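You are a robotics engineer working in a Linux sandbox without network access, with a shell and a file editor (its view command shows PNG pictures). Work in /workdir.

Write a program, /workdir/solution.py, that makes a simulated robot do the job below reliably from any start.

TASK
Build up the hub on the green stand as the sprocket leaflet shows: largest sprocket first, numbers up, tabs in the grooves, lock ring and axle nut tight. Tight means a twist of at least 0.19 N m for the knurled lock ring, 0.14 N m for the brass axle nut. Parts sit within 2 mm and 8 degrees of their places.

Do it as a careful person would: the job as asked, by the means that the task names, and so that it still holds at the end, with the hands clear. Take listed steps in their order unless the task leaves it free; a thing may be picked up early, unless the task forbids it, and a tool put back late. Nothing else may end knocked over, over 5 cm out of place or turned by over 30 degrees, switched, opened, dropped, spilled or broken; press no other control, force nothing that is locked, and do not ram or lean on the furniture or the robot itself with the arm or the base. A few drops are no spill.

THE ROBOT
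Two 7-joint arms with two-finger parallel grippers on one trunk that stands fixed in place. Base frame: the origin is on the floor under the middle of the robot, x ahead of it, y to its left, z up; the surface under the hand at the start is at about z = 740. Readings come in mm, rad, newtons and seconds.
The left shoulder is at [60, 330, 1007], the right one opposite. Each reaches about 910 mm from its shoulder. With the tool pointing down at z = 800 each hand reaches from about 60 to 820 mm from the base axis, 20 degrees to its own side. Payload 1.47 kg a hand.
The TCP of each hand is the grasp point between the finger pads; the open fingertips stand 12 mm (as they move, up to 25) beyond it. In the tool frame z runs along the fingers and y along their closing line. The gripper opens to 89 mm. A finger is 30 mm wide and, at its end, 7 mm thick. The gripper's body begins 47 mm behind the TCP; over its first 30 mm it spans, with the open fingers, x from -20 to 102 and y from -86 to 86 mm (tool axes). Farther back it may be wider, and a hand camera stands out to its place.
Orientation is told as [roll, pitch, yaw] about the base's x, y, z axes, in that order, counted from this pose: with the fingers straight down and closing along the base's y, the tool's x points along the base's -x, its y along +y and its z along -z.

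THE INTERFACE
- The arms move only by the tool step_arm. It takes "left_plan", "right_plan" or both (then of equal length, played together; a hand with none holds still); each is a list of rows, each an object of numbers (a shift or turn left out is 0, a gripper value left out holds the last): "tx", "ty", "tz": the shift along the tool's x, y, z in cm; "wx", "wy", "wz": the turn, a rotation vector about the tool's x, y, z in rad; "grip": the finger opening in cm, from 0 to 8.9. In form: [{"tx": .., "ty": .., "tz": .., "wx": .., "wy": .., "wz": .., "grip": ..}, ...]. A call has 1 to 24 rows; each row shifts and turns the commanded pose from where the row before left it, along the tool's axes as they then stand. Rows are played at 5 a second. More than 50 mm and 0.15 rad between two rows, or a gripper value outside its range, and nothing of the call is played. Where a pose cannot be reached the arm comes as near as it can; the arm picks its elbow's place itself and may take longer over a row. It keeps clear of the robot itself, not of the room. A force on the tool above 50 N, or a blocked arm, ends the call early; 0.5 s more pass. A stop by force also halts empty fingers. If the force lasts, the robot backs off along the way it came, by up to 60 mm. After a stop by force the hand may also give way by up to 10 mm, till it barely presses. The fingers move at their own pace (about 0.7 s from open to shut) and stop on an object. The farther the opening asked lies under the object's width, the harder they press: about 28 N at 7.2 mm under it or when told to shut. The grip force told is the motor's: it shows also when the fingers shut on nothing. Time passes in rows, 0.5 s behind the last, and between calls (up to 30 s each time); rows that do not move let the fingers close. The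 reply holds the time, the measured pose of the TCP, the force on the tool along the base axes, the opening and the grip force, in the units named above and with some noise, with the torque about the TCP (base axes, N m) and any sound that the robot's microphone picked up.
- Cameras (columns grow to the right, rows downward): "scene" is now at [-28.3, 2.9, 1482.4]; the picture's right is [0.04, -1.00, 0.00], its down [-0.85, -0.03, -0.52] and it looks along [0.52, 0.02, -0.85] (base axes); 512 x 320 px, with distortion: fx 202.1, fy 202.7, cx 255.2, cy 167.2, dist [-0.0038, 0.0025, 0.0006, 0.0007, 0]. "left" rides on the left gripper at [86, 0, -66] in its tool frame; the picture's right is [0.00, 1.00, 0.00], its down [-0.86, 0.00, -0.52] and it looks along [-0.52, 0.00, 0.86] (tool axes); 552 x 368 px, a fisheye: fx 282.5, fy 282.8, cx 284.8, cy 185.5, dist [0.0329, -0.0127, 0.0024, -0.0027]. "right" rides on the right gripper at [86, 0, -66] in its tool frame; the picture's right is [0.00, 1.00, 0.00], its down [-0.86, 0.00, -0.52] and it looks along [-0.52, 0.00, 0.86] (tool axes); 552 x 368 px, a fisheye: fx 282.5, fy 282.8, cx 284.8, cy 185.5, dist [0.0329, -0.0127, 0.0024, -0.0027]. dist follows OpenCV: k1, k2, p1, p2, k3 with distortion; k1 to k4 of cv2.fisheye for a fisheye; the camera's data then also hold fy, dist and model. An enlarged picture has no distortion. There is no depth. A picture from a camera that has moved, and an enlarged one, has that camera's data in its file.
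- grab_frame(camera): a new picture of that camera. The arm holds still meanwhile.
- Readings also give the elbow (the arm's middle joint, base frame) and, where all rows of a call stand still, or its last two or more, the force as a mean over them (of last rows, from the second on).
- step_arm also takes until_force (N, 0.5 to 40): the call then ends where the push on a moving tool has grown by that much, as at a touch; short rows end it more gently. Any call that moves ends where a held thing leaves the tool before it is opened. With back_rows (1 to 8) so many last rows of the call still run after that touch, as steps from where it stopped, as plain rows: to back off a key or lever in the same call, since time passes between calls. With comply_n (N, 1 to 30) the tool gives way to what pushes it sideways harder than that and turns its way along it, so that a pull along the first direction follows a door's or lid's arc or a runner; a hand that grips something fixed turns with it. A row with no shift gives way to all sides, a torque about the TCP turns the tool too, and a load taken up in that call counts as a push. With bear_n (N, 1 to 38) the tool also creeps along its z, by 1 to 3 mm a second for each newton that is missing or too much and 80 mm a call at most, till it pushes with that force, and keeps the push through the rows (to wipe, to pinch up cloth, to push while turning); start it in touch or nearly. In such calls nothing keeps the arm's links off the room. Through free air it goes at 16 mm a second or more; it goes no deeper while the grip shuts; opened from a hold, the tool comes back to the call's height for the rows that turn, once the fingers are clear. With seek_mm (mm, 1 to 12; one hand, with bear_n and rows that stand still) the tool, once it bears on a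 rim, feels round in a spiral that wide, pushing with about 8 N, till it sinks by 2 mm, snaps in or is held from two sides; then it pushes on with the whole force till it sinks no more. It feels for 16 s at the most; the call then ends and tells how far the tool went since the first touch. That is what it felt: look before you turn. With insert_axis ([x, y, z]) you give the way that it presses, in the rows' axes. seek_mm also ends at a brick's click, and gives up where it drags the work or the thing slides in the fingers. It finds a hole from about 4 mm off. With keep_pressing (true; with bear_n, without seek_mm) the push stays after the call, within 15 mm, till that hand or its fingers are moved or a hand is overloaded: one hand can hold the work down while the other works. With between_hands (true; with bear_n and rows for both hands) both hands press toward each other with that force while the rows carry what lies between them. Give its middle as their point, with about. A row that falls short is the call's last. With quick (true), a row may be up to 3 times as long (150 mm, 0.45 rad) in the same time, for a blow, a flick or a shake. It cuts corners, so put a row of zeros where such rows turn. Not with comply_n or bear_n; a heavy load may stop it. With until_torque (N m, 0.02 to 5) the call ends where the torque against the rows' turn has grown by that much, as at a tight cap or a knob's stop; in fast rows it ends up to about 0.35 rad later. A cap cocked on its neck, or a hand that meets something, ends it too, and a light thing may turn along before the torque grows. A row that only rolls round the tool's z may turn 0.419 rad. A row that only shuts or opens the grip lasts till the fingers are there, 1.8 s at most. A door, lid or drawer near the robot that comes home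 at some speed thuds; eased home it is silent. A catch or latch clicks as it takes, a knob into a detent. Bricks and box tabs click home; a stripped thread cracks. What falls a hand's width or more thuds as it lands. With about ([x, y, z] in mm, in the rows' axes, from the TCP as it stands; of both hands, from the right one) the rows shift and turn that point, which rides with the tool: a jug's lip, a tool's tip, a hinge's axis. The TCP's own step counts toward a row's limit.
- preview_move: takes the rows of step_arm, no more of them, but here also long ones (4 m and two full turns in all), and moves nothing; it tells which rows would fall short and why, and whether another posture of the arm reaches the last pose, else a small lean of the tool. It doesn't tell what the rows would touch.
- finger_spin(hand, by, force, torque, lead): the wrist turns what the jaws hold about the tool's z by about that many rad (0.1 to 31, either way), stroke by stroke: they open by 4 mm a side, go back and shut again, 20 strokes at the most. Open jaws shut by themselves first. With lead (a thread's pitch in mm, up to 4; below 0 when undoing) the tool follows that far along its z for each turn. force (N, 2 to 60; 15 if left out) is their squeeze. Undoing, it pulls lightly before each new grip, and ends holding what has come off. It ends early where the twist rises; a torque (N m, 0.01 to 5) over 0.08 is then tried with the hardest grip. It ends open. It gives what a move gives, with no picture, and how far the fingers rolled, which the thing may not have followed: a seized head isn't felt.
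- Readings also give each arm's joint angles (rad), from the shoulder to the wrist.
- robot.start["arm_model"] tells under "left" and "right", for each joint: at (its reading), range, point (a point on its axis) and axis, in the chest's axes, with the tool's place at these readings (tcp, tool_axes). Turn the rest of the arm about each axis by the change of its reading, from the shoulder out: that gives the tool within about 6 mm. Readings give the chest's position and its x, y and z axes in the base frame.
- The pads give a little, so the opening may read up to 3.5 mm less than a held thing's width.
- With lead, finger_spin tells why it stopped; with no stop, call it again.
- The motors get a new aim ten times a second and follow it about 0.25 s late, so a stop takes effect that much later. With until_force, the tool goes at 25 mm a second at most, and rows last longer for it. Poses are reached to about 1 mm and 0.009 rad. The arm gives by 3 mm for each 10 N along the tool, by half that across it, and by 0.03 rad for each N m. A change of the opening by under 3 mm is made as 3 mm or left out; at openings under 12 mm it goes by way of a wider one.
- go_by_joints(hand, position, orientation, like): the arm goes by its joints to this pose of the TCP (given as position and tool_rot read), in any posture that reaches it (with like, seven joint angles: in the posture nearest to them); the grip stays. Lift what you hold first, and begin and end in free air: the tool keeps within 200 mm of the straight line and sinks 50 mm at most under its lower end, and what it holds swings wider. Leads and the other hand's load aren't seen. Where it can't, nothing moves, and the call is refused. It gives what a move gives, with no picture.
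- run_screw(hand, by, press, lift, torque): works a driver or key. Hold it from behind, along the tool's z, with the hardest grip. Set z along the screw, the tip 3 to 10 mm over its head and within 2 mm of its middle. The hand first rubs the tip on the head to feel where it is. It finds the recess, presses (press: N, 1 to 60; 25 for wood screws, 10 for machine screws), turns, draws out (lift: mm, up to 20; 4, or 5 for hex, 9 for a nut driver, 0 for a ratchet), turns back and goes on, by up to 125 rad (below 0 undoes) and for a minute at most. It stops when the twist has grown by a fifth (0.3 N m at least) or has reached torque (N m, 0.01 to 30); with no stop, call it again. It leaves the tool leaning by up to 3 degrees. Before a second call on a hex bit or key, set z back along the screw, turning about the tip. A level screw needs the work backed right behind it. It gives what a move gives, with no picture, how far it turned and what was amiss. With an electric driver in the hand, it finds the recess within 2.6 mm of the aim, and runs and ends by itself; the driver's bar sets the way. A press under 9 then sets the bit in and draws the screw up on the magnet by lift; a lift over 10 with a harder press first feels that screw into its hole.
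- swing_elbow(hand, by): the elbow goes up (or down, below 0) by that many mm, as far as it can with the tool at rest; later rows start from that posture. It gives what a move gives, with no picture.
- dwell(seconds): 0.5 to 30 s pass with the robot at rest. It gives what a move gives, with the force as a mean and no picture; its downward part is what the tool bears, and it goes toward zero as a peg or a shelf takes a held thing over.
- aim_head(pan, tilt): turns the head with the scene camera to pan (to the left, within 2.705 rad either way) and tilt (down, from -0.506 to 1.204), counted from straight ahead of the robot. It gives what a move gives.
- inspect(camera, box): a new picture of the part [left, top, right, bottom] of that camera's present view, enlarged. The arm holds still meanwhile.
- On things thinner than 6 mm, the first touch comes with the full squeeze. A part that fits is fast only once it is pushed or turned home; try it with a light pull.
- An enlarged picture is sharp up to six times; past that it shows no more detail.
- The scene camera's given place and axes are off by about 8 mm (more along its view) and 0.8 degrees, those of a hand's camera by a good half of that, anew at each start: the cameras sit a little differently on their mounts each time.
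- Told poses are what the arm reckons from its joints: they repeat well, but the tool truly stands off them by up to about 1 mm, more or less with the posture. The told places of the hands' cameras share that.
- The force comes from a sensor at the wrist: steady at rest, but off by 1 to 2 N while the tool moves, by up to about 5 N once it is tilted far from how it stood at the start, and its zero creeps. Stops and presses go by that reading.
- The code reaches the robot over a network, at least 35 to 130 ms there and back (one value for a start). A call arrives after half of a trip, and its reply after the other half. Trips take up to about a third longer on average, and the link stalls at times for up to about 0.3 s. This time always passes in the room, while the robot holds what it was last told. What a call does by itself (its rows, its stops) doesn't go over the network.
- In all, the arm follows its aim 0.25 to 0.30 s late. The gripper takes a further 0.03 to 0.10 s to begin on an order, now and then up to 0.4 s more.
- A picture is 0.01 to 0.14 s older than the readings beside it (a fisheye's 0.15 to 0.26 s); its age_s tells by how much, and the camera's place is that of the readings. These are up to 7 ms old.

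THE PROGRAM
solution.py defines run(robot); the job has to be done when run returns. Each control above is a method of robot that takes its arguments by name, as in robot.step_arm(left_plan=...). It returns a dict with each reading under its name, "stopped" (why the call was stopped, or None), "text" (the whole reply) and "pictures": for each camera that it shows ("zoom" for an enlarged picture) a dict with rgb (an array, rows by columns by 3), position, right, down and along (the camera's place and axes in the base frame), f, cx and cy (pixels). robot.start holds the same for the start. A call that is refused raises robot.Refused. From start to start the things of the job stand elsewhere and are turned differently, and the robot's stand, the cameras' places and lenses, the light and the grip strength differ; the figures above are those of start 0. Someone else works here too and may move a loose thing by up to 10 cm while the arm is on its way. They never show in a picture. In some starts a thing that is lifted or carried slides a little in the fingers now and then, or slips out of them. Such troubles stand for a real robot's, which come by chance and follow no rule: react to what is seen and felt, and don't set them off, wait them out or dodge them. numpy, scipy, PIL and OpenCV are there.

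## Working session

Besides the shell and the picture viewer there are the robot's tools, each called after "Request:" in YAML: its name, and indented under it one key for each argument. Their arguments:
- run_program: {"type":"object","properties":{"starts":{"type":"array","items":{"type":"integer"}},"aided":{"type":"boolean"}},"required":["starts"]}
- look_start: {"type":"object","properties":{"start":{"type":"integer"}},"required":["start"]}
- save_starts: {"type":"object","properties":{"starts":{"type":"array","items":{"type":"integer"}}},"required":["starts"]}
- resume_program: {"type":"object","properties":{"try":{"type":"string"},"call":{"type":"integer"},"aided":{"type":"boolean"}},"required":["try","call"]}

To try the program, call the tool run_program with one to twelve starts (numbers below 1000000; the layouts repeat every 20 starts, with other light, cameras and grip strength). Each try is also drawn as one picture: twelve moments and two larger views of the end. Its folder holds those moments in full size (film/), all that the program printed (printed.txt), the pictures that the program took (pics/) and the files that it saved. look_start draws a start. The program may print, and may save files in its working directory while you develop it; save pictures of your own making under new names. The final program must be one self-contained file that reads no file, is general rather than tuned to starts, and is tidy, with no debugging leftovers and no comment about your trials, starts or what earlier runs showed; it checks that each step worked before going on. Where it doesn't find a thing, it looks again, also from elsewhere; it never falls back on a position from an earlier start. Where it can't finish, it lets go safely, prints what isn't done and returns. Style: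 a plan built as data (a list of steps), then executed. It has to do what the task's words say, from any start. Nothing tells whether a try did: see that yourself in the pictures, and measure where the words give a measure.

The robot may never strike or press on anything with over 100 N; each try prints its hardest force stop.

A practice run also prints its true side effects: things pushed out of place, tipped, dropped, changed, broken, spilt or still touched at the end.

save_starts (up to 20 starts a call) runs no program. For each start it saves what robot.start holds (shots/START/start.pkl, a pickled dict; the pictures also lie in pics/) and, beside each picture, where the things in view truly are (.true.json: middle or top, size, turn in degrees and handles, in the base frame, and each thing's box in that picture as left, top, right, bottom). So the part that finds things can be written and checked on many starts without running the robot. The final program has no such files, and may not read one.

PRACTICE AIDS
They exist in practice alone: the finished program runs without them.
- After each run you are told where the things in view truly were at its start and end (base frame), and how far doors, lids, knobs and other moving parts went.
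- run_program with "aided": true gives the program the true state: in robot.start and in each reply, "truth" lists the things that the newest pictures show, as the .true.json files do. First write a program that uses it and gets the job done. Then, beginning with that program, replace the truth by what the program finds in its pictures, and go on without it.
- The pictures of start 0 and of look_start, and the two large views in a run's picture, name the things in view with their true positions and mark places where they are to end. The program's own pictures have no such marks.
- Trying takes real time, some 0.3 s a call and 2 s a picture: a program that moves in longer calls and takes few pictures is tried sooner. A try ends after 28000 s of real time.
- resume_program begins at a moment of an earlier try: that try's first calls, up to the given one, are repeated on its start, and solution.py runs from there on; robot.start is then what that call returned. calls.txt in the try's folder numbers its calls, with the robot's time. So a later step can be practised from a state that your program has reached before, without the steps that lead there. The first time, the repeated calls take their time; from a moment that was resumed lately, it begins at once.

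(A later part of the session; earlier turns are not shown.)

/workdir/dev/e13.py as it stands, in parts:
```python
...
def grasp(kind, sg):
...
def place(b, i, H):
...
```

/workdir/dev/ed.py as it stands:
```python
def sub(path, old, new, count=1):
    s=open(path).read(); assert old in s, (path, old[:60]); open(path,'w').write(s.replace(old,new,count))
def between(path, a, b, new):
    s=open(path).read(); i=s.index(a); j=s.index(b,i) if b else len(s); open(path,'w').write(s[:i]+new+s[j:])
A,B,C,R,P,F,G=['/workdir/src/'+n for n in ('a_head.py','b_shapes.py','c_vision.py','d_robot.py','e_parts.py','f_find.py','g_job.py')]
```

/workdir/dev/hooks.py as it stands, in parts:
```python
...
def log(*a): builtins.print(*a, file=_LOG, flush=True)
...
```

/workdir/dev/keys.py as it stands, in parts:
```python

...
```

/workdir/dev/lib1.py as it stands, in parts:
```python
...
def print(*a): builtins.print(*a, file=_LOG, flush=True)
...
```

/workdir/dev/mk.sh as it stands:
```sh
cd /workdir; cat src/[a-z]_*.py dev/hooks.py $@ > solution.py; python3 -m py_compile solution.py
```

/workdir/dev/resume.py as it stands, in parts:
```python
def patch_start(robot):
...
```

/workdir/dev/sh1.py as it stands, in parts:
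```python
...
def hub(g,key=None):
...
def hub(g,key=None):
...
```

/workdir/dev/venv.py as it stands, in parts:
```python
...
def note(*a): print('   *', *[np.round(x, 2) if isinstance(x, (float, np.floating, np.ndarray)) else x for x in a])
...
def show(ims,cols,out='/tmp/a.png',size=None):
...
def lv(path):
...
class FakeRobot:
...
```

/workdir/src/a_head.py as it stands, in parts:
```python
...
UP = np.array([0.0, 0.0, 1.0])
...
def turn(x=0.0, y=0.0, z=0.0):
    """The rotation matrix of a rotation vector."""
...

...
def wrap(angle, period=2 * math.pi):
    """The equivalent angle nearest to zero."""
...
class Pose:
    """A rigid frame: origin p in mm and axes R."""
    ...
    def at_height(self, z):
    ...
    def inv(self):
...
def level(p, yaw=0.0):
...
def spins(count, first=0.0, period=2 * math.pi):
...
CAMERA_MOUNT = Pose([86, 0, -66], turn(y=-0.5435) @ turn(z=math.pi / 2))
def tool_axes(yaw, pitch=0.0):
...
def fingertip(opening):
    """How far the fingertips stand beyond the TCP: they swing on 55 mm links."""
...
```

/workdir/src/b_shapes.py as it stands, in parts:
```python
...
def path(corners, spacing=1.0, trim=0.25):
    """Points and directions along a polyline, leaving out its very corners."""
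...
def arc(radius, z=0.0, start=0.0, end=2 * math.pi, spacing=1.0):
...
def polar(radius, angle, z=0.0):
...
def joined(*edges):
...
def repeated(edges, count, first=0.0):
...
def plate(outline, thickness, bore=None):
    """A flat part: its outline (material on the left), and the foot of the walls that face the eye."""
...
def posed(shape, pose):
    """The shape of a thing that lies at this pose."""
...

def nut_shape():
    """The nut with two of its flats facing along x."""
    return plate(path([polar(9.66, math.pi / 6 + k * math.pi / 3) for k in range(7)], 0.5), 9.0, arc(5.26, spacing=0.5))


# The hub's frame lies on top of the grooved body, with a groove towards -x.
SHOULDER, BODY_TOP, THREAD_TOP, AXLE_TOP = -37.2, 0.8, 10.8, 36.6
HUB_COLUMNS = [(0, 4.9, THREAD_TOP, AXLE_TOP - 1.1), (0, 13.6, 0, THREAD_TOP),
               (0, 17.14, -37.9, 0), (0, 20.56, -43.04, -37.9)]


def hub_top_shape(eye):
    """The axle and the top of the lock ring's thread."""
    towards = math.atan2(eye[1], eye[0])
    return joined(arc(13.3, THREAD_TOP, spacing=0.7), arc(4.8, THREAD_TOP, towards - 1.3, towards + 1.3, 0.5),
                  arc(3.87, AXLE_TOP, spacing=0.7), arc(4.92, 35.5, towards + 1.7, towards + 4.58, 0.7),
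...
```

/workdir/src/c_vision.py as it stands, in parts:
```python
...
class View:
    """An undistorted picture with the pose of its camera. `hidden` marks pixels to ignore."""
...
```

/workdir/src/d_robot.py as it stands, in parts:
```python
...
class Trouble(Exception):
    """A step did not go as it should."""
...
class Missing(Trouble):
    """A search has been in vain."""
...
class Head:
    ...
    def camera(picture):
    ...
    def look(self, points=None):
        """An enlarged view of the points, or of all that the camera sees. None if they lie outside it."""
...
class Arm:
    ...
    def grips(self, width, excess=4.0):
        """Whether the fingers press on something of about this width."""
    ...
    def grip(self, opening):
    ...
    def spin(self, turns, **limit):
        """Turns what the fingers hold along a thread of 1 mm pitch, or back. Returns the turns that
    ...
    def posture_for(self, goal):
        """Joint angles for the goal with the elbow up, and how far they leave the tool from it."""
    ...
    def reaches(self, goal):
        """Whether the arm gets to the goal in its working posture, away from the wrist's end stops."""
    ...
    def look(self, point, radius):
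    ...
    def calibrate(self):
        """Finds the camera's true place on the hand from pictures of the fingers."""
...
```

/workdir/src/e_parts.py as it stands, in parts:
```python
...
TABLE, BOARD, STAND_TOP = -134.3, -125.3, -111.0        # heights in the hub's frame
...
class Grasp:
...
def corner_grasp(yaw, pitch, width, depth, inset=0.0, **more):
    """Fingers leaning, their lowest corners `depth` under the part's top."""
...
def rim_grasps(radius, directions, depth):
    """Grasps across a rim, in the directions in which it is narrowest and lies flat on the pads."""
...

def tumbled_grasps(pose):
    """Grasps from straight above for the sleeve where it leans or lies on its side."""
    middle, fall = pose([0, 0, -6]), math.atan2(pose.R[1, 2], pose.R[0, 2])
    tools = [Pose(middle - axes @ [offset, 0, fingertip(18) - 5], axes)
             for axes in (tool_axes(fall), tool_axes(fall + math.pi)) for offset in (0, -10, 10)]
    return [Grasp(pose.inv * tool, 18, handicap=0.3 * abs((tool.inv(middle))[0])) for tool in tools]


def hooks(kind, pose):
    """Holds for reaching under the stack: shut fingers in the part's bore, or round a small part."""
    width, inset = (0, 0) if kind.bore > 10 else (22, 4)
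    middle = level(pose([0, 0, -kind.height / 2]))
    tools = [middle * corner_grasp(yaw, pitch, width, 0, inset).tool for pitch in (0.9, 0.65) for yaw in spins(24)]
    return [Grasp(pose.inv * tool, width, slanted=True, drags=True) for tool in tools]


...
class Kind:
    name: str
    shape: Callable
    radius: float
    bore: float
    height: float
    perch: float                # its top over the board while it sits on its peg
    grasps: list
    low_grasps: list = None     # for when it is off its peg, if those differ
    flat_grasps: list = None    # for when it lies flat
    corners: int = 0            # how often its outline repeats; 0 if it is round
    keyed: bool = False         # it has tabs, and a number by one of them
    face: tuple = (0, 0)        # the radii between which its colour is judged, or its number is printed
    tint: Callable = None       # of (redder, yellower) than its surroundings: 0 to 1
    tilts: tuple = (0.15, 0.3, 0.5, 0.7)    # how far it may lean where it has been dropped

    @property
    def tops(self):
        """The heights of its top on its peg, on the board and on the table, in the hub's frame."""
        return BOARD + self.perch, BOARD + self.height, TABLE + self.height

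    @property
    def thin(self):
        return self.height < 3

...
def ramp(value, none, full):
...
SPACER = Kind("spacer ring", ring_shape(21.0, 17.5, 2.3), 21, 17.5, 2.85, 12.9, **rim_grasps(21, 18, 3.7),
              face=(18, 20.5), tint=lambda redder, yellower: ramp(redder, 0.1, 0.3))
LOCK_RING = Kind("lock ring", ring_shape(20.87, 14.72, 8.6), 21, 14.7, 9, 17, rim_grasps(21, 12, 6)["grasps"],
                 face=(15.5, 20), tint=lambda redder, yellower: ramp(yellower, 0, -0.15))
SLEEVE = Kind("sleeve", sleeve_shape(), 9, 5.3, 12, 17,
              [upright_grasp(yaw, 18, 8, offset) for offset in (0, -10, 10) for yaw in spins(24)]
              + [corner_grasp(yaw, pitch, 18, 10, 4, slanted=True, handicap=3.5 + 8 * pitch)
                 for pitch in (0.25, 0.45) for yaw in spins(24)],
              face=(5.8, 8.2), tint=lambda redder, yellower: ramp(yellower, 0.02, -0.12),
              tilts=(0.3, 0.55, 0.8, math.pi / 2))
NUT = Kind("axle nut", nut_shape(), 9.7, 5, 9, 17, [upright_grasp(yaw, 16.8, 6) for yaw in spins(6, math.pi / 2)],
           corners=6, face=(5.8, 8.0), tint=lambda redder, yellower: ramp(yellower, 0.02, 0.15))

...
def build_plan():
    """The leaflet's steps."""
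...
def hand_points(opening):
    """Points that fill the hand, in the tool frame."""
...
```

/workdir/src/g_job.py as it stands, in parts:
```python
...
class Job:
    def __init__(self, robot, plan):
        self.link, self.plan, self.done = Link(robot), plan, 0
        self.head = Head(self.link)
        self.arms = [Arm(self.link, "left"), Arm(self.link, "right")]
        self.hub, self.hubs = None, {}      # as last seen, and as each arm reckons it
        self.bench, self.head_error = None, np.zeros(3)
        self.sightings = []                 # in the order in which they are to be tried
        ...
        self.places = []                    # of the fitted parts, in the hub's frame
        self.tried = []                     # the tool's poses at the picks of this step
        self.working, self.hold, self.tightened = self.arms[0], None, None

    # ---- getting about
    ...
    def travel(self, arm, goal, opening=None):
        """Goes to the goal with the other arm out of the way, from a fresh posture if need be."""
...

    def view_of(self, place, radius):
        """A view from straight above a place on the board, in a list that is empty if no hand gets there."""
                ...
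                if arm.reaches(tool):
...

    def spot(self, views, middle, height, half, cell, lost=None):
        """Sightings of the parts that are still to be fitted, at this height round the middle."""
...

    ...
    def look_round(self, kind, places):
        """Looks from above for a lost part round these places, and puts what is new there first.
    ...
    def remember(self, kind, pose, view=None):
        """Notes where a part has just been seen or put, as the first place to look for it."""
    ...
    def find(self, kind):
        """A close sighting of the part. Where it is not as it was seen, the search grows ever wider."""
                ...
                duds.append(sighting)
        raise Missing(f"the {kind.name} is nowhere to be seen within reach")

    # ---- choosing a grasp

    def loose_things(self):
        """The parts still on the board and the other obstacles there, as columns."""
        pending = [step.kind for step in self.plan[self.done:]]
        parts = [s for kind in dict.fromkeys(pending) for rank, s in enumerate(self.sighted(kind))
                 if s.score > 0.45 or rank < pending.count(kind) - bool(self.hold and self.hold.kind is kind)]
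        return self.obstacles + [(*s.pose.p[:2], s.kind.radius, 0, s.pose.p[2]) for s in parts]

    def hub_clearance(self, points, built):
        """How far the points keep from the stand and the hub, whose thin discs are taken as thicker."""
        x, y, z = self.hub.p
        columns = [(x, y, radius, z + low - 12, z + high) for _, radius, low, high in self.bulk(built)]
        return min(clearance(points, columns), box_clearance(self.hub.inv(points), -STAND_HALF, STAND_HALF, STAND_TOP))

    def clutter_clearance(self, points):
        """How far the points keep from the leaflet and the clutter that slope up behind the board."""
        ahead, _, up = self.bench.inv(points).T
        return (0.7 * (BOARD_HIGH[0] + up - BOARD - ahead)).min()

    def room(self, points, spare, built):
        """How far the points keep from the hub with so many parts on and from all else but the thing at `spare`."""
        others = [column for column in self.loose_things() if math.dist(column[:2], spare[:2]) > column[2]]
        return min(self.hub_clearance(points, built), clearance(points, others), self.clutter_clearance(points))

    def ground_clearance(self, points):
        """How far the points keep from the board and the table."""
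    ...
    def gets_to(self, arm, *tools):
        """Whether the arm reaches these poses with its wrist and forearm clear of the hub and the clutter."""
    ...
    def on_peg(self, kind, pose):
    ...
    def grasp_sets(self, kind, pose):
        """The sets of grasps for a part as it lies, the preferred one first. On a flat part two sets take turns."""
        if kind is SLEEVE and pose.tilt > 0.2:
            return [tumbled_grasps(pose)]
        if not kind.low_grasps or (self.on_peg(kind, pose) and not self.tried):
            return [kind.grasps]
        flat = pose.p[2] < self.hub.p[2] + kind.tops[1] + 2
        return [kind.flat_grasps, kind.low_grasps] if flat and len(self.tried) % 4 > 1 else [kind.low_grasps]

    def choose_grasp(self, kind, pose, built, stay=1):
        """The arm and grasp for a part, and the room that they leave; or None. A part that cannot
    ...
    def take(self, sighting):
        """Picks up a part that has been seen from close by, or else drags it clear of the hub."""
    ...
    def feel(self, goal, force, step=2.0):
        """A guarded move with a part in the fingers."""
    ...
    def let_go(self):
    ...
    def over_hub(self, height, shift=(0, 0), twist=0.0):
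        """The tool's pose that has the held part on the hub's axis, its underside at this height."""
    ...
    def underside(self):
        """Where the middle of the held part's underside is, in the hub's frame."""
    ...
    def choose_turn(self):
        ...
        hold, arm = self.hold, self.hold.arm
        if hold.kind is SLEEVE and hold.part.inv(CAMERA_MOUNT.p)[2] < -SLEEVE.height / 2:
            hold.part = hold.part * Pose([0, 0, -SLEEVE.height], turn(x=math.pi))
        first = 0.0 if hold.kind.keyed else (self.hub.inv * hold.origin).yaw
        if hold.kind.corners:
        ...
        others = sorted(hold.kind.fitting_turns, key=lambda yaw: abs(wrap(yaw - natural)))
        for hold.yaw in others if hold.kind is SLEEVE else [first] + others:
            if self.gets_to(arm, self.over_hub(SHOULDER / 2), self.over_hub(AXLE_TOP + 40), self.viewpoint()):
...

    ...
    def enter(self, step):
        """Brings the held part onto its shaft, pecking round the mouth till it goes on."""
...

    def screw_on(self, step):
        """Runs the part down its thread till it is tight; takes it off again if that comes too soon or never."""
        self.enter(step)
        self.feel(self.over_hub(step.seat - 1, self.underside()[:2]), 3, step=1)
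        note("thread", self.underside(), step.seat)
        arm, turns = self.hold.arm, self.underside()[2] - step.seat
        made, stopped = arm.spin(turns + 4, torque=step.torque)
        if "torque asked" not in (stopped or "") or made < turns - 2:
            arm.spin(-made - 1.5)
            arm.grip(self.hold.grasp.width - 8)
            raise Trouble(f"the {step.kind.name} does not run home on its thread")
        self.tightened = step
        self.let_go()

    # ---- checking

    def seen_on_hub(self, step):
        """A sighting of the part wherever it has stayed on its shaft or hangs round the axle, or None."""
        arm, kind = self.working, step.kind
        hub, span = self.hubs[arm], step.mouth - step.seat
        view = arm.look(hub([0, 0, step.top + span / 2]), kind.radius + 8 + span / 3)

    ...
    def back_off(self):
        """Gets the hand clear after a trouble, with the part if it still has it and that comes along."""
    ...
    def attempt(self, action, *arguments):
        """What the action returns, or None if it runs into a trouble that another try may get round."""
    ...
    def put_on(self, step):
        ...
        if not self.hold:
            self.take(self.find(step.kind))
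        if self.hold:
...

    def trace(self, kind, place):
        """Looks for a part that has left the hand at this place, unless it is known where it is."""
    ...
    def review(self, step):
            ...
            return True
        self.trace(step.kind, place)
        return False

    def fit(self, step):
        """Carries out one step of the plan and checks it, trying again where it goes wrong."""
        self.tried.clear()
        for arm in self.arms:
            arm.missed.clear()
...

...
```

```bash
cd /workdir && cat > /tmp/e.py <<'E'
exec(open('/workdir/dev/ed.py').read())
between(B,'def nut_shape','# The hub\'s frame','''def nut_shape():
    """The nut with two of its flats facing along x, as seen from either end or from the side."""
    top = plate(path([polar(9.66, math.pi / 6 + k * math.pi / 3) for k in range(7)], 0.5), 9.0, arc(5.26, spacing=0.5))
    bottom = posed(top, Pose([0, 0, -9], turn(x=math.pi)))
    flat = path([(8.37, 4.83 * side, z) for side, z in ((-1, 0), (1, 0), (1, -9), (-1, -9), (-1, 0))], 0.5)

    def seen(eye):
        if abs(eye[2]) > 0.3 * np.linalg.norm(eye):
            return top(eye) if eye[2] > 0 else bottom(eye)
        towards = math.atan2(eye[1], eye[0])
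        return joined(*[repeated(flat, 1, angle) for angle in spins(6) if abs(wrap(angle - towards)) < 1.4])
    return seen


''')
between(P,'def tumbled_grasps','def hooks','''def tumbled_grasps(kind, pose):
    """Grasps from straight above for a small part that leans or lies on its side."""
    middle, fall, width = pose([0, 0, -kind.height / 2]), math.atan2(pose.R[1, 2], pose.R[0, 2]), 2 * kind.radius
    tools = [Pose(middle - axes @ [offset, 0, fingertip(width) - 5], axes)
             for axes in (tool_axes(fall), tool_axes(fall + math.pi)) for offset in (0, -10, 10)]
    return [Grasp(pose.inv * tool, width, handicap=0.3 * abs((tool.inv(middle))[0])) for tool in tools]


''')
sub(P,'''    low_grasps: list = None     # for when it is off its peg, if those differ
    flat_grasps: list = None    # for when it lies flat
''','''    low_grasps: list = ()       # leaning ones: for a thin part off its peg, or where the others are out of reach
    flat_grasps: list = ()      # for when it lies flat
''')
sub(P,'''    tilts: tuple = (0.15, 0.3, 0.5, 0.7)    # how far it may lean where it has been dropped
''','''    tilts: tuple = (0.15, 0.3, 0.5, 0.7)    # how far it may lean where it has been dropped
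    tumbled: float = math.pi    # from this tilt on it is taken from straight above
''')
sub(P,'''21, 14.7, 9, 17, rim_grasps(21, 12, 6)["grasps"],''','''21, 14.7, 9, 17, **rim_grasps(21, 12, 6),''')
sub(P,'''              tilts=(0.3, 0.55, 0.8, math.pi / 2))''','''              tilts=(0.3, 0.55, 0.8, math.pi / 2), tumbled=0.2)''')
sub(P,'''           corners=6, face=(5.8, 8.0), tint=lambda redder, yellower: ramp(yellower, 0.02, 0.15))''','''           [corner_grasp(yaw, 0.16, 16.8, 8, 12) for yaw in spins(6, math.pi / 2)],
           corners=6, face=(5.8, 8.0), tint=lambda redder, yellower: ramp(yellower, 0.02, 0.15),
           tilts=(0.15, 0.3, 0.5, 0.7, math.pi / 2), tumbled=1.0)''')
sub(G,'''        if kind is SLEEVE and pose.tilt > 0.2:
            return [tumbled_grasps(pose)]
        if not kind.low_grasps or (self.on_peg(kind, pose) and not self.tried):
            return [kind.grasps]
''','''        if pose.tilt > kind.tumbled:
            return [tumbled_grasps(kind, pose)]
        if not kind.thin or (self.on_peg(kind, pose) and not self.tried):
            return [kind.grasps, kind.low_grasps]
''')
sub(G,'''        if hold.kind is SLEEVE and hold.part.inv(CAMERA_MOUNT.p)[2] < -SLEEVE.height / 2:
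            hold.part = hold.part * Pose([0, 0, -SLEEVE.height], turn(x=math.pi))
''','''        tumbled = hold.origin.tilt > hold.kind.tumbled
        if tumbled and hold.part.inv(CAMERA_MOUNT.p)[2] < -hold.kind.height / 2:
            hold.part = hold.part * Pose([0, 0, -hold.kind.height], turn(x=math.pi))
''')
sub(G,'for hold.yaw in others if hold.kind is SLEEVE else [first] + others:','for hold.yaw in others if tumbled or hold.kind is SLEEVE else [first] + others:')
between(G,'    def screw_on','    # ---- checking','''    def screw_on(self, step):
        """Sets the part on its thread and tightens it. If the hand leans, the part is left there to be taken anew."""
        self.enter(step)
        self.feel(self.over_hub(step.seat - 1, self.underside()[:2]), 3, step=1)
        note("thread", self.underside(), step.seat)
        if self.hold.grasp in step.kind.grasps:
            self.tighten(step)
        self.let_go()

    def tighten(self, step):
        """Runs the part down its thread till it is tight; takes it off again if that comes too soon or never."""
        arm, turns = self.hold.arm, self.underside()[2] - step.seat
        made, stopped = arm.spin(turns + 4, torque=step.torque)
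        if "torque asked" not in (stopped or "") or made < turns - 2:
            arm.spin(-made - 1.5)
            arm.grip(self.hold.grasp.width - 8)
            raise Trouble(f"the {step.kind.name} does not run home on its thread")
        self.tightened = step

''')
sub(G,'''        raise Missing(f"the {kind.name} is nowhere to be seen within reach")
''','''        raise Missing(f"the {kind.name} is nowhere to be seen within reach")

    def stroke_over(self, peg, kind):
        """Strokes outwards over a peg with the shut fingers, so that a part that leans on it lies down."""
        for arm, heading in self.approaches(peg):
            tool = Pose([*peg[:2], self.hub.p[2] + BOARD + 24 + fingertip(0)], tool_axes(heading))
            ends = [tool + polar(45, angle) for angle in spins(4)]
            hands = np.vstack([end(hand_points(0)) for end in ends])
            if self.gets_to(arm, *ends) and self.room(hands, [0, 0], self.done) > 4:
                self.travel(arm, tool + 2 * kind.radius * UP, opening=0)
                for end in ends:
                    arm.feel(tool, 3, step=5)
                    arm.feel(end, 3, step=5)
                return

    def seek(self, kind):
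        """Finds the part. One that has come to stand on edge against a peg can only be seen once it lies down."""
        try:
            return self.find(kind)
        except Missing:
            if self.left_at is None:
                raise
        for peg in sorted(self.loose_things(), key=lambda thing: math.dist(thing[:2], self.left_at[:2]))[:5]:
            with suppress(OutOfReach):
                self.stroke_over(peg, kind)
        self.look_round(kind, [self.left_at])
        return self.find(kind)
''')
between(G,'    def view_of','    def spot','''    def approaches(self, place):
        """The arms and headings with which to get above a place, the likeliest first."""
        arms = sorted(self.arms, key=lambda arm: -arm.side * place[1])
        return [(arm, arm.side * heading) for arm in arms for heading in (1.57, 2.4, 3.14, 0.8)]

    def view_of(self, place, radius):
        """A view from straight above a place on the board, in a list that is empty if no hand gets there."""
        for arm, heading in self.approaches(place):
            axes = tool_axes(heading, 0.25)
            tool = Pose(place - axes @ CAMERA_MOUNT.p, axes).at_height(self.hub.p[2] + 85)
            if arm.reaches(tool):
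                with suppress(OutOfReach):
                    self.travel(arm, tool, opening=89)
                    return [arm.look(np.append(place[:2], self.hub.p[2] + BOARD + 8), radius)]
        return []

''')
sub(G,'self.take(self.find(step.kind))','self.take(self.seek(step.kind))')
sub(G,'''        self.tried = []                     # the tool's poses at the picks of this step
''','''        self.tried = []                     # the tool's poses at the picks of this step
        self.left_at = None                 # where the part of this step last left the hand
''')
sub(G,'''        self.trace(step.kind, place)
        return False
''','''        self.left_at = place
        self.trace(step.kind, place)
        return False
''')
sub(G,'''        self.tried.clear()
''','''        self.tried, self.left_at = [], None
''')
E
python3 /tmp/e.py && cat > /tmp/q2.py <<'E'
exec(open('/workdir/dev/venv.py').read())
import json
def pv(run,n):
    z=json.load(open(f'/workdir/runs/{run}/pics/{n}_zoom.json')); z['rgb']=cv2.imread(f'/workdir/runs/{run}/pics/{n}_zoom.png')[...,::-1].copy()
    return View(z,Head.camera(z))
job=Job(FakeRobot(14),build_plan()); job.done=18
Arm.follows=lambda *a: True
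job.hub=job.bench=level([385,10,874.7],0.0)
for p in ([268,-341],[276,-345],[250,-330],[240,-340]):
    pose=level([*p,874.7+BOARD+13],0); c=job.choose_grasp(NUT,pose,18)
    print(p,c and (c[0].name,c[0].heading(pose*c[1].tool),c[2],c[1] in NUT.grasps,c[0].posture_for(pose*c[1].tool)[0]))
v=pv('064_start614',629); t=time.time()
for top in NUT.tops: print([(round(s.score,2),s.pose.p.round()) for s in job.spot([v],np.array([268,-341,760]),top,145,0.6,NUT)])
print(time.time()-t)
E
python3 /tmp/q2.py
```

```text
[268, -341] ('right', -1.570796326794897, 12, False, array([ 0.03, -0.53, -0.3 ,  3.14,  0.01,  0.55, -1.8 ]))
[276, -345] ('right', -1.570796326794897, 12, True, array([ 0.12, -0.51, -0.3 ,  3.13, -0.29,  0.53, -1.46]))
[250, -330] ('left', 1.5707963267948961, 12, True, array([ 1.46,  1.01, -0.3 ,  1.08,  0.29,  1.09, -0.41]))
[240, -340] ('left', 1.5707963267948961, 12, True, array([ 1.47,  1.05, -0.3 ,  1.01,  0.29,  1.12, -0.39]))
[(0.39, array([ 280., -345.,  766.])), (0.31, array([ 275., -226.,  766.])), (0.26, array([ 285., -231.,  766.])), (0.25, array([ 361., -235.,  766.]))]
[(0.39, array([ 281., -344.,  758.])), (0.32, array([ 275., -223.,  758.])), (0.26, array([ 285., -227.,  758.])), (0.25, array([ 192., -226.,  758.]))]
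[(0.39, array([ 281., -345.,  749.])), (0.3, array([ 275., -219.,  749.])), (0.26, array([ 287., -222.,  749.])), (0.26, array([ 263., -223.,  749.]))]
12.380067586898804
```

```bash
cd /workdir && cat > /tmp/q3.py <<'E'
exec(open('/workdir/dev/venv.py').read())
job=Job(FakeRobot(14),build_plan()); job.done=18
Arm.follows=lambda *a: True
job.hub=job.bench=level([385,10,874.7],0.0)
for kind in (NUT,SPACER):
  for y in (-380,-350,-320,-290):
    out=''
    for x in range(225,286,10):
        pose=level([x,y,874.7+kind.tops[0]],0); c=job.choose_grasp(kind,pose,18)
        out+=' ---------' if not c else f" {c[0].name[0]}{'U' if c[1] in kind.grasps else 'L'}{c[0].heading(pose*c[1].tool):4.1f}/{c[0].posture_for(pose*c[1].tool)[0][3]:.2f}"
    print(kind.name,y,out,flush=True)
E
timeout 100 python3 /tmp/q3.py; python3 - <<'E'
import json
xs=[]
for s in range(20):
    d=json.load(open(f'/workdir/shots/{s}/pics/000_scene.true.json')); d=d if isinstance(d,list) else d.get('things',d)
    sp=[t['centre'] for t in d if 'spacer' in t['name']]; g=[t['centre'] for t in d if 'thirteen' in t['name']]
    xs.append((s,g[0][0]+123,g[0][1]+1))
print(xs)
E
```

```text
axle nut -380  lL 1.6/1.04 rL 0.5/3.12 rL 0.5/3.09 rL-1.6/3.13 rU-1.6/3.14 rU-1.6/3.11 rU-1.6/3.08
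axle nut -350  lL 1.6/1.28 rL-0.5/3.13 rL-0.5/3.09 rL-0.5/3.06 rL-1.6/3.14 rU-1.6/3.12 rU-1.6/3.09
axle nut -320  lU 1.6/1.21 lU 1.6/1.19 lU 1.6/1.17 lU 1.6/1.15 lU 1.6/1.12 rU-1.6/3.13 rU-1.6/3.09
axle nut -290  lU 1.6/1.42 lU 1.6/1.40 lU 1.6/1.38 lU 1.6/1.36 lU 1.6/1.34 rU-1.6/3.12 rU-1.6/3.08
spacer ring -380  --------- --------- rL-1.0/3.14 rL-1.4/3.13 rU-1.7/3.14 rU-1.7/3.11 rU-1.7/3.08
spacer ring -350  lL 1.4/1.18 lL 1.4/1.16 rL-0.7/3.14 rL-1.0/3.13 rL-1.4/3.13 rU-1.7/3.13 rU-1.7/3.09
spacer ring -320  lU 1.7/1.22 lU 1.7/1.20 lU 1.7/1.17 lU 1.7/1.15 lU 1.7/1.13 rU-1.7/3.13 rU-1.7/3.10
spacer ring -290  lU 1.7/1.42 lU 1.7/1.40 lU 1.7/1.38 lU 1.7/1.36 lU 1.7/1.34 rU-1.7/3.12 rU-1.7/3.09
[(0, 435.0, -40.0), (1, 385.0, 60.0), (2, 435.0, 10.0), (3, 485.0, -40.0), (4, 535.0, 60.0), (5, 435.0, -90.0), (6, 485.0, -90.0), (7, 435.0, 10.0), (8, 435.0, 60.0), (9, 385.0, 10.0), (10, 385.0, -40.0), (11, 535.0, 10.0), (12, 535.0, -90.0), (13, 385.0, 10.0), (14, 385.0, 10.0), (15, 535.0, -40.0), (16, 435.0, -40.0), (17, 385.0, -40.0), (18, 435.0, -40.0), (19, 535.0, -40.0)]
```

```bash
cd /workdir && cat > dev/t22.py <<'E'

def truth(r, key):
    return [(t['centre'], t.get('tilt'), t.get('yaw')) for t in r.get('truth', []) if key in t['name']]
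def run(robot):
    log({k: v for k, v in robot.start.items() if k.startswith('right') or k in ('stopped', 'text')})
    plan = build_plan(); patch_start(robot); job = Job(robot, plan); job.done = 15; step = plan[15]
    job.hub = job.bench = level([535.0, 10.0, 874.75], 0.0); job.head_error = np.array([5, 0, 0])
    job.hubs = {a: job.hub for a in job.arms}; arm = job.working = job.arms[1]
    job.places = [level([0, 0, s.top], 0) for s in plan[:15]]
    job.obstacles = [(x, y, 24, 0, 763) for x, y in ((518, -236), (535, -141), (418, -209), (430, -277), (625, -290), (635, -160))]
    arm.look([518, -236, 763], 45); note('truth', truth(job.link.reply, 'twelve'))
    arm.grip(step.kind.grasps[0].width - 8); log(job.link.reply['text'])
    arm.look([518, -236, 763], 45); note('truth', truth(job.link.reply, 'twelve'))
    if arm.grips(step.kind.grasps[0].width, 2): return
    job.back_off()
    arm.look([518, -236, 763], 45); note('truth', truth(job.link.reply, 'twelve'))
    for a in job.arms: a.calibrate()
    job.left_at = arm.pose.p; find = job.find
    def once(kind):
        job.find = find; raise Missing('x')
    job.find = once
    job.attempt(job.put_on, step)
    note('review', job.attempt(job.review, step))
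E
sh dev/mk.sh dev/keys.py dev/resume.py dev/t22.py
```

```text
(no output)
```

Request:
resume_program:
  try: "064_start611"
  call: 450
  aided: true

```text
start 611: the program ran to its end; ended at 843 s after 6 calls; force stops 0; side effects: cs is still touched; picture: runs/065_start611/film.png
truly, at the start (base frame, mm): spoke guard middle [618.0, 320.0, 762.0], turned -90.0 degrees; twenty-eight-tooth sprocket middle [622.0, 170.0, 762.0], turned -90.0 degrees; spacer ring middle [402.0, 232.0, 760.0], turned -90.0 degrees; twenty-four-tooth sprocket middle [625.0, -290.0, 762.0], turned -90.0 degrees; spacer ring middle [408.0, 162.0, 760.0], turned -90.0 degrees; twenty-one-tooth sprocket middle [460.0, 315.0, 762.0], turned -90.0 degrees; spacer ring middle [408.0, 92.0, 760.0], turned -90.0 degrees; nineteen-tooth sprocket middle [635.0, -160.0, 762.0], turned -90.0 degrees; spacer ring middle [408.0, -72.0, 760.0], turned -90.0 degrees; seventeen-tooth sprocket middle [495.0, 189.0, 762.0], turned -90.0 degrees; spacer ring middle [415.0, -140.0, 760.0], turned -90.0 degrees; fifteen-tooth sprocket middle [535.0, -141.0, 762.0], turned -90.0 degrees; spacer ring middle [418.0, -208.0, 760.0], turned -90.0 degrees; thirteen-tooth sprocket middle [412.0, 9.0, 762.0], turned -90.0 degrees; spacer ring middle [430.0, -276.0, 760.0], turned -90.0 degrees; twelve-tooth sprocket middle [518.0, -236.0, 762.0], turned -90.0 degrees
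truly, at the end (base frame, mm): spoke guard middle [535.0, 10.0, 838.0], turned -90.0 degrees; twenty-eight-tooth sprocket middle [535.0, 10.0, 840.0], turned -90.0 degrees; twenty-four-tooth sprocket middle [535.0, 10.0, 845.0], turned -90.0 degrees; twenty-one-tooth sprocket middle [535.0, 10.0, 850.0], turned -90.0 degrees; nineteen-tooth sprocket middle [535.0, 10.0, 855.0], turned -90.0 degrees; seventeen-tooth sprocket middle [535.0, 9.0, 859.0], turned -90.0 degrees; fifteen-tooth sprocket middle [535.0, 9.0, 864.0], turned -90.0 degrees; thirteen-tooth sprocket middle [535.0, 9.0, 869.0], turned -89.0 degrees; spacer ring middle [535.0, 10.0, 872.0], turned -91.0 degrees; twelve-tooth sprocket middle [519.0, -235.0, 763.0], turned -89.0 degrees; axle sleeve middle [485.0, 110.0, 759.0], turned -90.0 degrees; knurled lock ring middle [508.0, -328.0, 761.0], turned -90.0 degrees; brass axle nut middle [425.0, -342.0, 761.0], turned -90.0 degrees; rear hub stand middle [535.0, 10.0, 830.0], turned -90.0 degrees; sprocket board middle [530.0, 10.0, 752.0], turned -90.0 degrees; sprocket leaflet middle [800.0, -265.0, 873.0], turned -90.0 degrees
```

```bash
cd /workdir; cat runs/065_start611/log.txt; python3 - <<'E'
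exec(open('/workdir/dev/venv.py').read())
show([lv(f).rgb for f in sorted(glob.glob('/workdir/runs/065_start611/v*.pkl'))],2,size=700)
E
```

```text
{'stopped': None, 'text': "time: 840.4\nleft_position: [280.9, 480.5, 1019.6]\nleft_tool_rot: [-0.001, -0.002, 1.565]\nleft_wrist_force: [-0.1, -0.4, 0.2]\nleft_torque: [0.07, -0.03, 0.02]\nleft_grip_width: 78.8\nleft_finger_force: 0.1\nleft_joint angles: [-0.087, -0.812, -0.367, 2.506, -0.267, 1.417, -1.88]\nleft_elbow: [-119.9, 333.0, 1244.1]\nright_position: [518.5, -234.2, 782.9]\nright_tool_rot: [0.0, 0.003, -1.403]\nright_wrist_force: [0.3, 0.2, 0.7]\nright_torque: [-0.02, 0.05, 0.01]\nright_grip_width: 59.3\nright_finger_force: 0.1\nright_joint angles: [0.103, 0.304, 0.099, 2.248, -0.049, 0.592, -1.497]\nright_elbow: [196.0, -311.1, 1271.0]\nright joints allow a turn about the tool's z of: [5.236, -2.269]\nchest position: [-0.0, -0.1, 1007.0]\nchest axes: [[1.0, 0.0, 0.0], [0.0, 1.0, 0.0], [0.0, 0.0, 1.0]]\nhead pan, tilt: [-0.072, 0.934]", 'right_position': [518.5, -234.2, 782.9], 'right_tool_rot': [0.0, 0.003, -1.403], 'right_wrist_force': [0.3, 0.2, 0.7], 'right_torque': [-0.02, 0.05, 0.01], 'right_grip_width': 59.3, 'right_finger_force': 0.1, 'right_joint angles': [0.103, 0.304, 0.099, 2.248, -0.049, 0.592, -1.497], 'right_elbow': [196.0, -311.1, 1271.0], "right joints allow a turn about the tool's z of": [5.236, -2.269]}
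   * truth [([518.0, -236.0, 762.0], 0, -90.0)]
#2 t=842.5 step r n=3  p[518.1, -234.4, 782.4] r[-0.005, 0.004, -1.403] F[-3.0, 0.2, 1.2] T[-0.04, 0.12, 0.01] w=53.6 gf=26.8 q7=-1.499  
time: 842.5
left_position: [280.8, 480.5, 1019.6]
left_tool_rot: [-0.001, -0.002, 1.565]
left_wrist_force: [-0.3, -0.4, 0.3]
left_mean force: [-0.22, -0.38, 0.19]
left_torque: [0.06, -0.06, 0.02]
left_grip_width: 78.8
left_finger_force: 0.1
left_joint angles: [-0.087, -0.812, -0.367, 2.506, -0.267, 1.417, -1.88]
left_elbow: [-119.9, 333.0, 1244.1]
right_position: [518.1, -234.4, 782.4]
right_tool_rot: [-0.005, 0.004, -1.403]
right_wrist_force: [-3.0, 0.2, 1.2]
right_mean force: [-1.45, 0.26, 0.79]
right_torque: [-0.04, 0.12, 0.01]
right_grip_width: 53.6
right_finger_force: 26.8
right_joint angles: [0.103, 0.307, 0.101, 2.246, -0.047, 0.597, -1.499]
right_elbow: [197.0, -311.2, 1271.1]
right joints allow a turn about the tool's z of: [5.236, -2.269]
chest position: [-0.1, -0.1, 1007.0]
chest axes: [[1.0, 0.0, 0.0001], [0.0, 1.0, 0.0], [-0.0001, 0.0, 1.0]]
head pan, tilt: [-0.072, 0.934]
   * truth [([519.0, -235.0, 763.0], 0, -89.0)]
```

View /tmp/a.png

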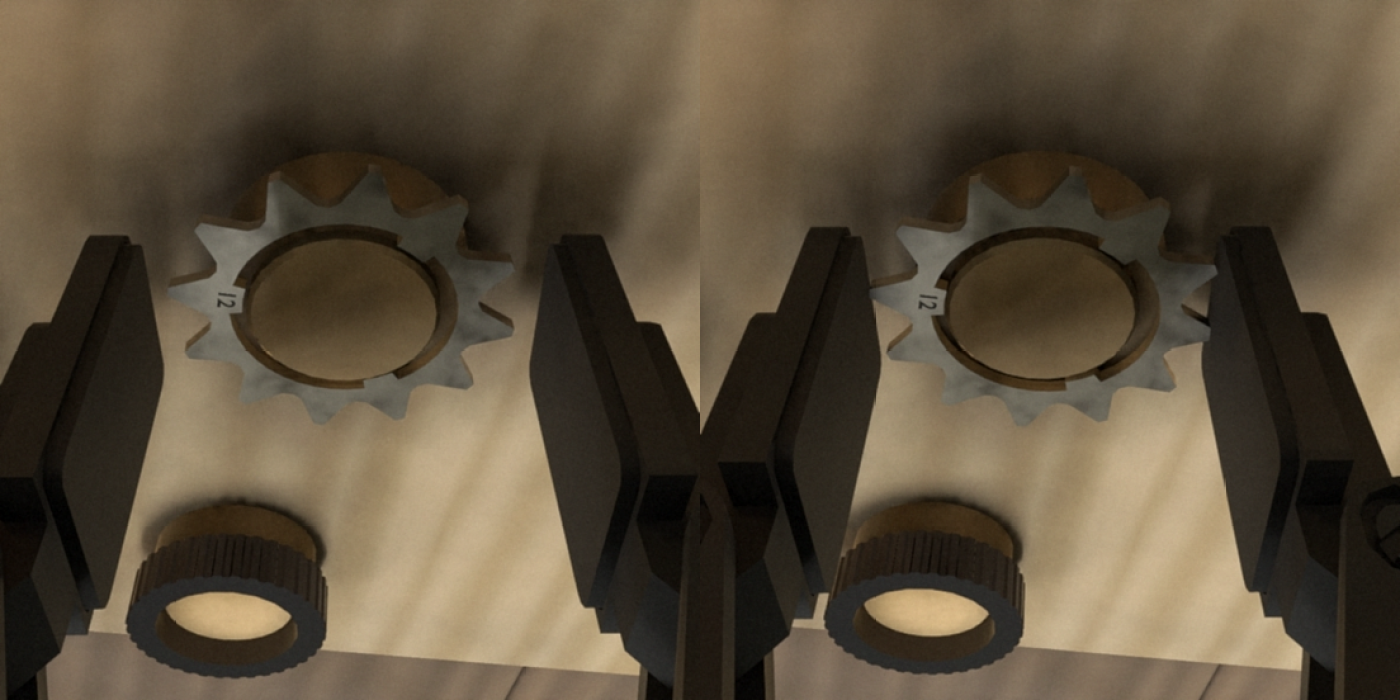

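```bash
cd /workdir && cat > dev/t22.py <<'E'

def truth(r, key):
    return [(t['centre'], t.get('tilt'), t.get('yaw')) for t in r.get('truth', []) if key in t['name']]
def run(robot):
    plan = build_plan(); step = plan[15]
    r = robot.step_arm(right_plan=[{"grip": round((step.kind.grasps[0].width - 8) / 10, 2)}, {}, {}])
    log({k: v for k, v in r.items() if k.startswith('right') or k in ('stopped', 'time', 'sound')})
    robot.start.update({k: v for k, v in r.items() if k != 'pictures'})
    patch_start(robot); job = Job(robot, plan); job.done = 15
    job.hub = job.bench = level([535.0, 10.0, 874.75], 0.0); job.head_error = np.array([5, 0, 0])
    job.hubs = {a: job.hub for a in job.arms}; arm = job.working = job.arms[1]
    job.places = [level([0, 0, s.top], 0) for s in plan[:15]]
    job.obstacles = [(x, y, 24, 0, 763) for x, y in ((518, -236), (535, -141), (418, -209), (430, -277), (625, -290), (635, -160))]
    job.remember(LOCK_RING, level([508, -328, 766])); job.remember(NUT, level([425, -342, 766]))
    arm.look([518, -236, 763], 45); note('truth', truth(job.link.reply, 'twelve'))
    job.back_off()
    arm.look([518, -236, 763], 45); note('truth', truth(job.link.reply, 'twelve'))
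    arm.calibrate()
    job.left_at = arm.pose.p; find = job.find
    def once(kind):
        job.find = find; raise Missing('x')
    job.find = once
    job.attempt(job.take, job.seek(step.kind))
E
sh dev/mk.sh dev/keys.py dev/resume.py dev/t22.py
```

```text
(no output)
```

Request:
resume_program:
  try: "064_start611"
  call: 450
  aided: true

```text
start 611: the program ran to its end; ended at 1044 s after 91 calls; force stops 0; side effects: cs is still touched; picture: runs/066_start611/film.png
truly, at the start (base frame, mm): spoke guard middle [618.0, 320.0, 762.0], turned -90.0 degrees; twenty-eight-tooth sprocket middle [622.0, 170.0, 762.0], turned -90.0 degrees; spacer ring middle [402.0, 232.0, 760.0], turned -90.0 degrees; twenty-four-tooth sprocket middle [625.0, -290.0, 762.0], turned -90.0 degrees; spacer ring middle [408.0, 162.0, 760.0], turned -90.0 degrees; twenty-one-tooth sprocket middle [460.0, 315.0, 762.0], turned -90.0 degrees; spacer ring middle [408.0, 92.0, 760.0], turned -90.0 degrees; nineteen-tooth sprocket middle [635.0, -160.0, 762.0], turned -90.0 degrees; spacer ring middle [408.0, -72.0, 760.0], turned -90.0 degrees; seventeen-tooth sprocket middle [495.0, 189.0, 762.0], turned -90.0 degrees; spacer ring middle [415.0, -140.0, 760.0], turned -90.0 degrees; fifteen-tooth sprocket middle [535.0, -141.0, 762.0], turned -90.0 degrees; spacer ring middle [418.0, -208.0, 760.0], turned -90.0 degrees; thirteen-tooth sprocket middle [412.0, 9.0, 762.0], turned -90.0 degrees; spacer ring middle [430.0, -276.0, 760.0], turned -90.0 degrees; twelve-tooth sprocket middle [518.0, -236.0, 762.0], turned -90.0 degrees
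truly, at the end (base frame, mm): spoke guard middle [535.0, 10.0, 838.0], turned -90.0 degrees; twenty-eight-tooth sprocket middle [535.0, 10.0, 840.0], turned -90.0 degrees; twenty-four-tooth sprocket middle [535.0, 10.0, 845.0], turned -90.0 degrees; twenty-one-tooth sprocket middle [535.0, 10.0, 850.0], turned -90.0 degrees; nineteen-tooth sprocket middle [535.0, 10.0, 855.0], turned -90.0 degrees; seventeen-tooth sprocket middle [535.0, 9.0, 859.0], turned -90.0 degrees; fifteen-tooth sprocket middle [535.0, 9.0, 864.0], turned -90.0 degrees; thirteen-tooth sprocket middle [535.0, 9.0, 869.0], turned -89.0 degrees; spacer ring middle [535.0, 10.0, 872.0], turned -91.0 degrees; twelve-tooth sprocket middle [472.0, -253.0, 814.0], turned -50.0 degrees; axle sleeve middle [485.0, 110.0, 759.0], turned -90.0 degrees; knurled lock ring middle [508.0, -328.0, 761.0], turned -90.0 degrees; brass axle nut middle [425.0, -342.0, 761.0], turned -90.0 degrees; rear hub stand middle [535.0, 10.0, 830.0], turned -90.0 degrees; sprocket board middle [530.0, 10.0, 752.0], turned -90.0 degrees; sprocket leaflet middle [800.0, -265.0, 873.0], turned -90.0 degrees
```

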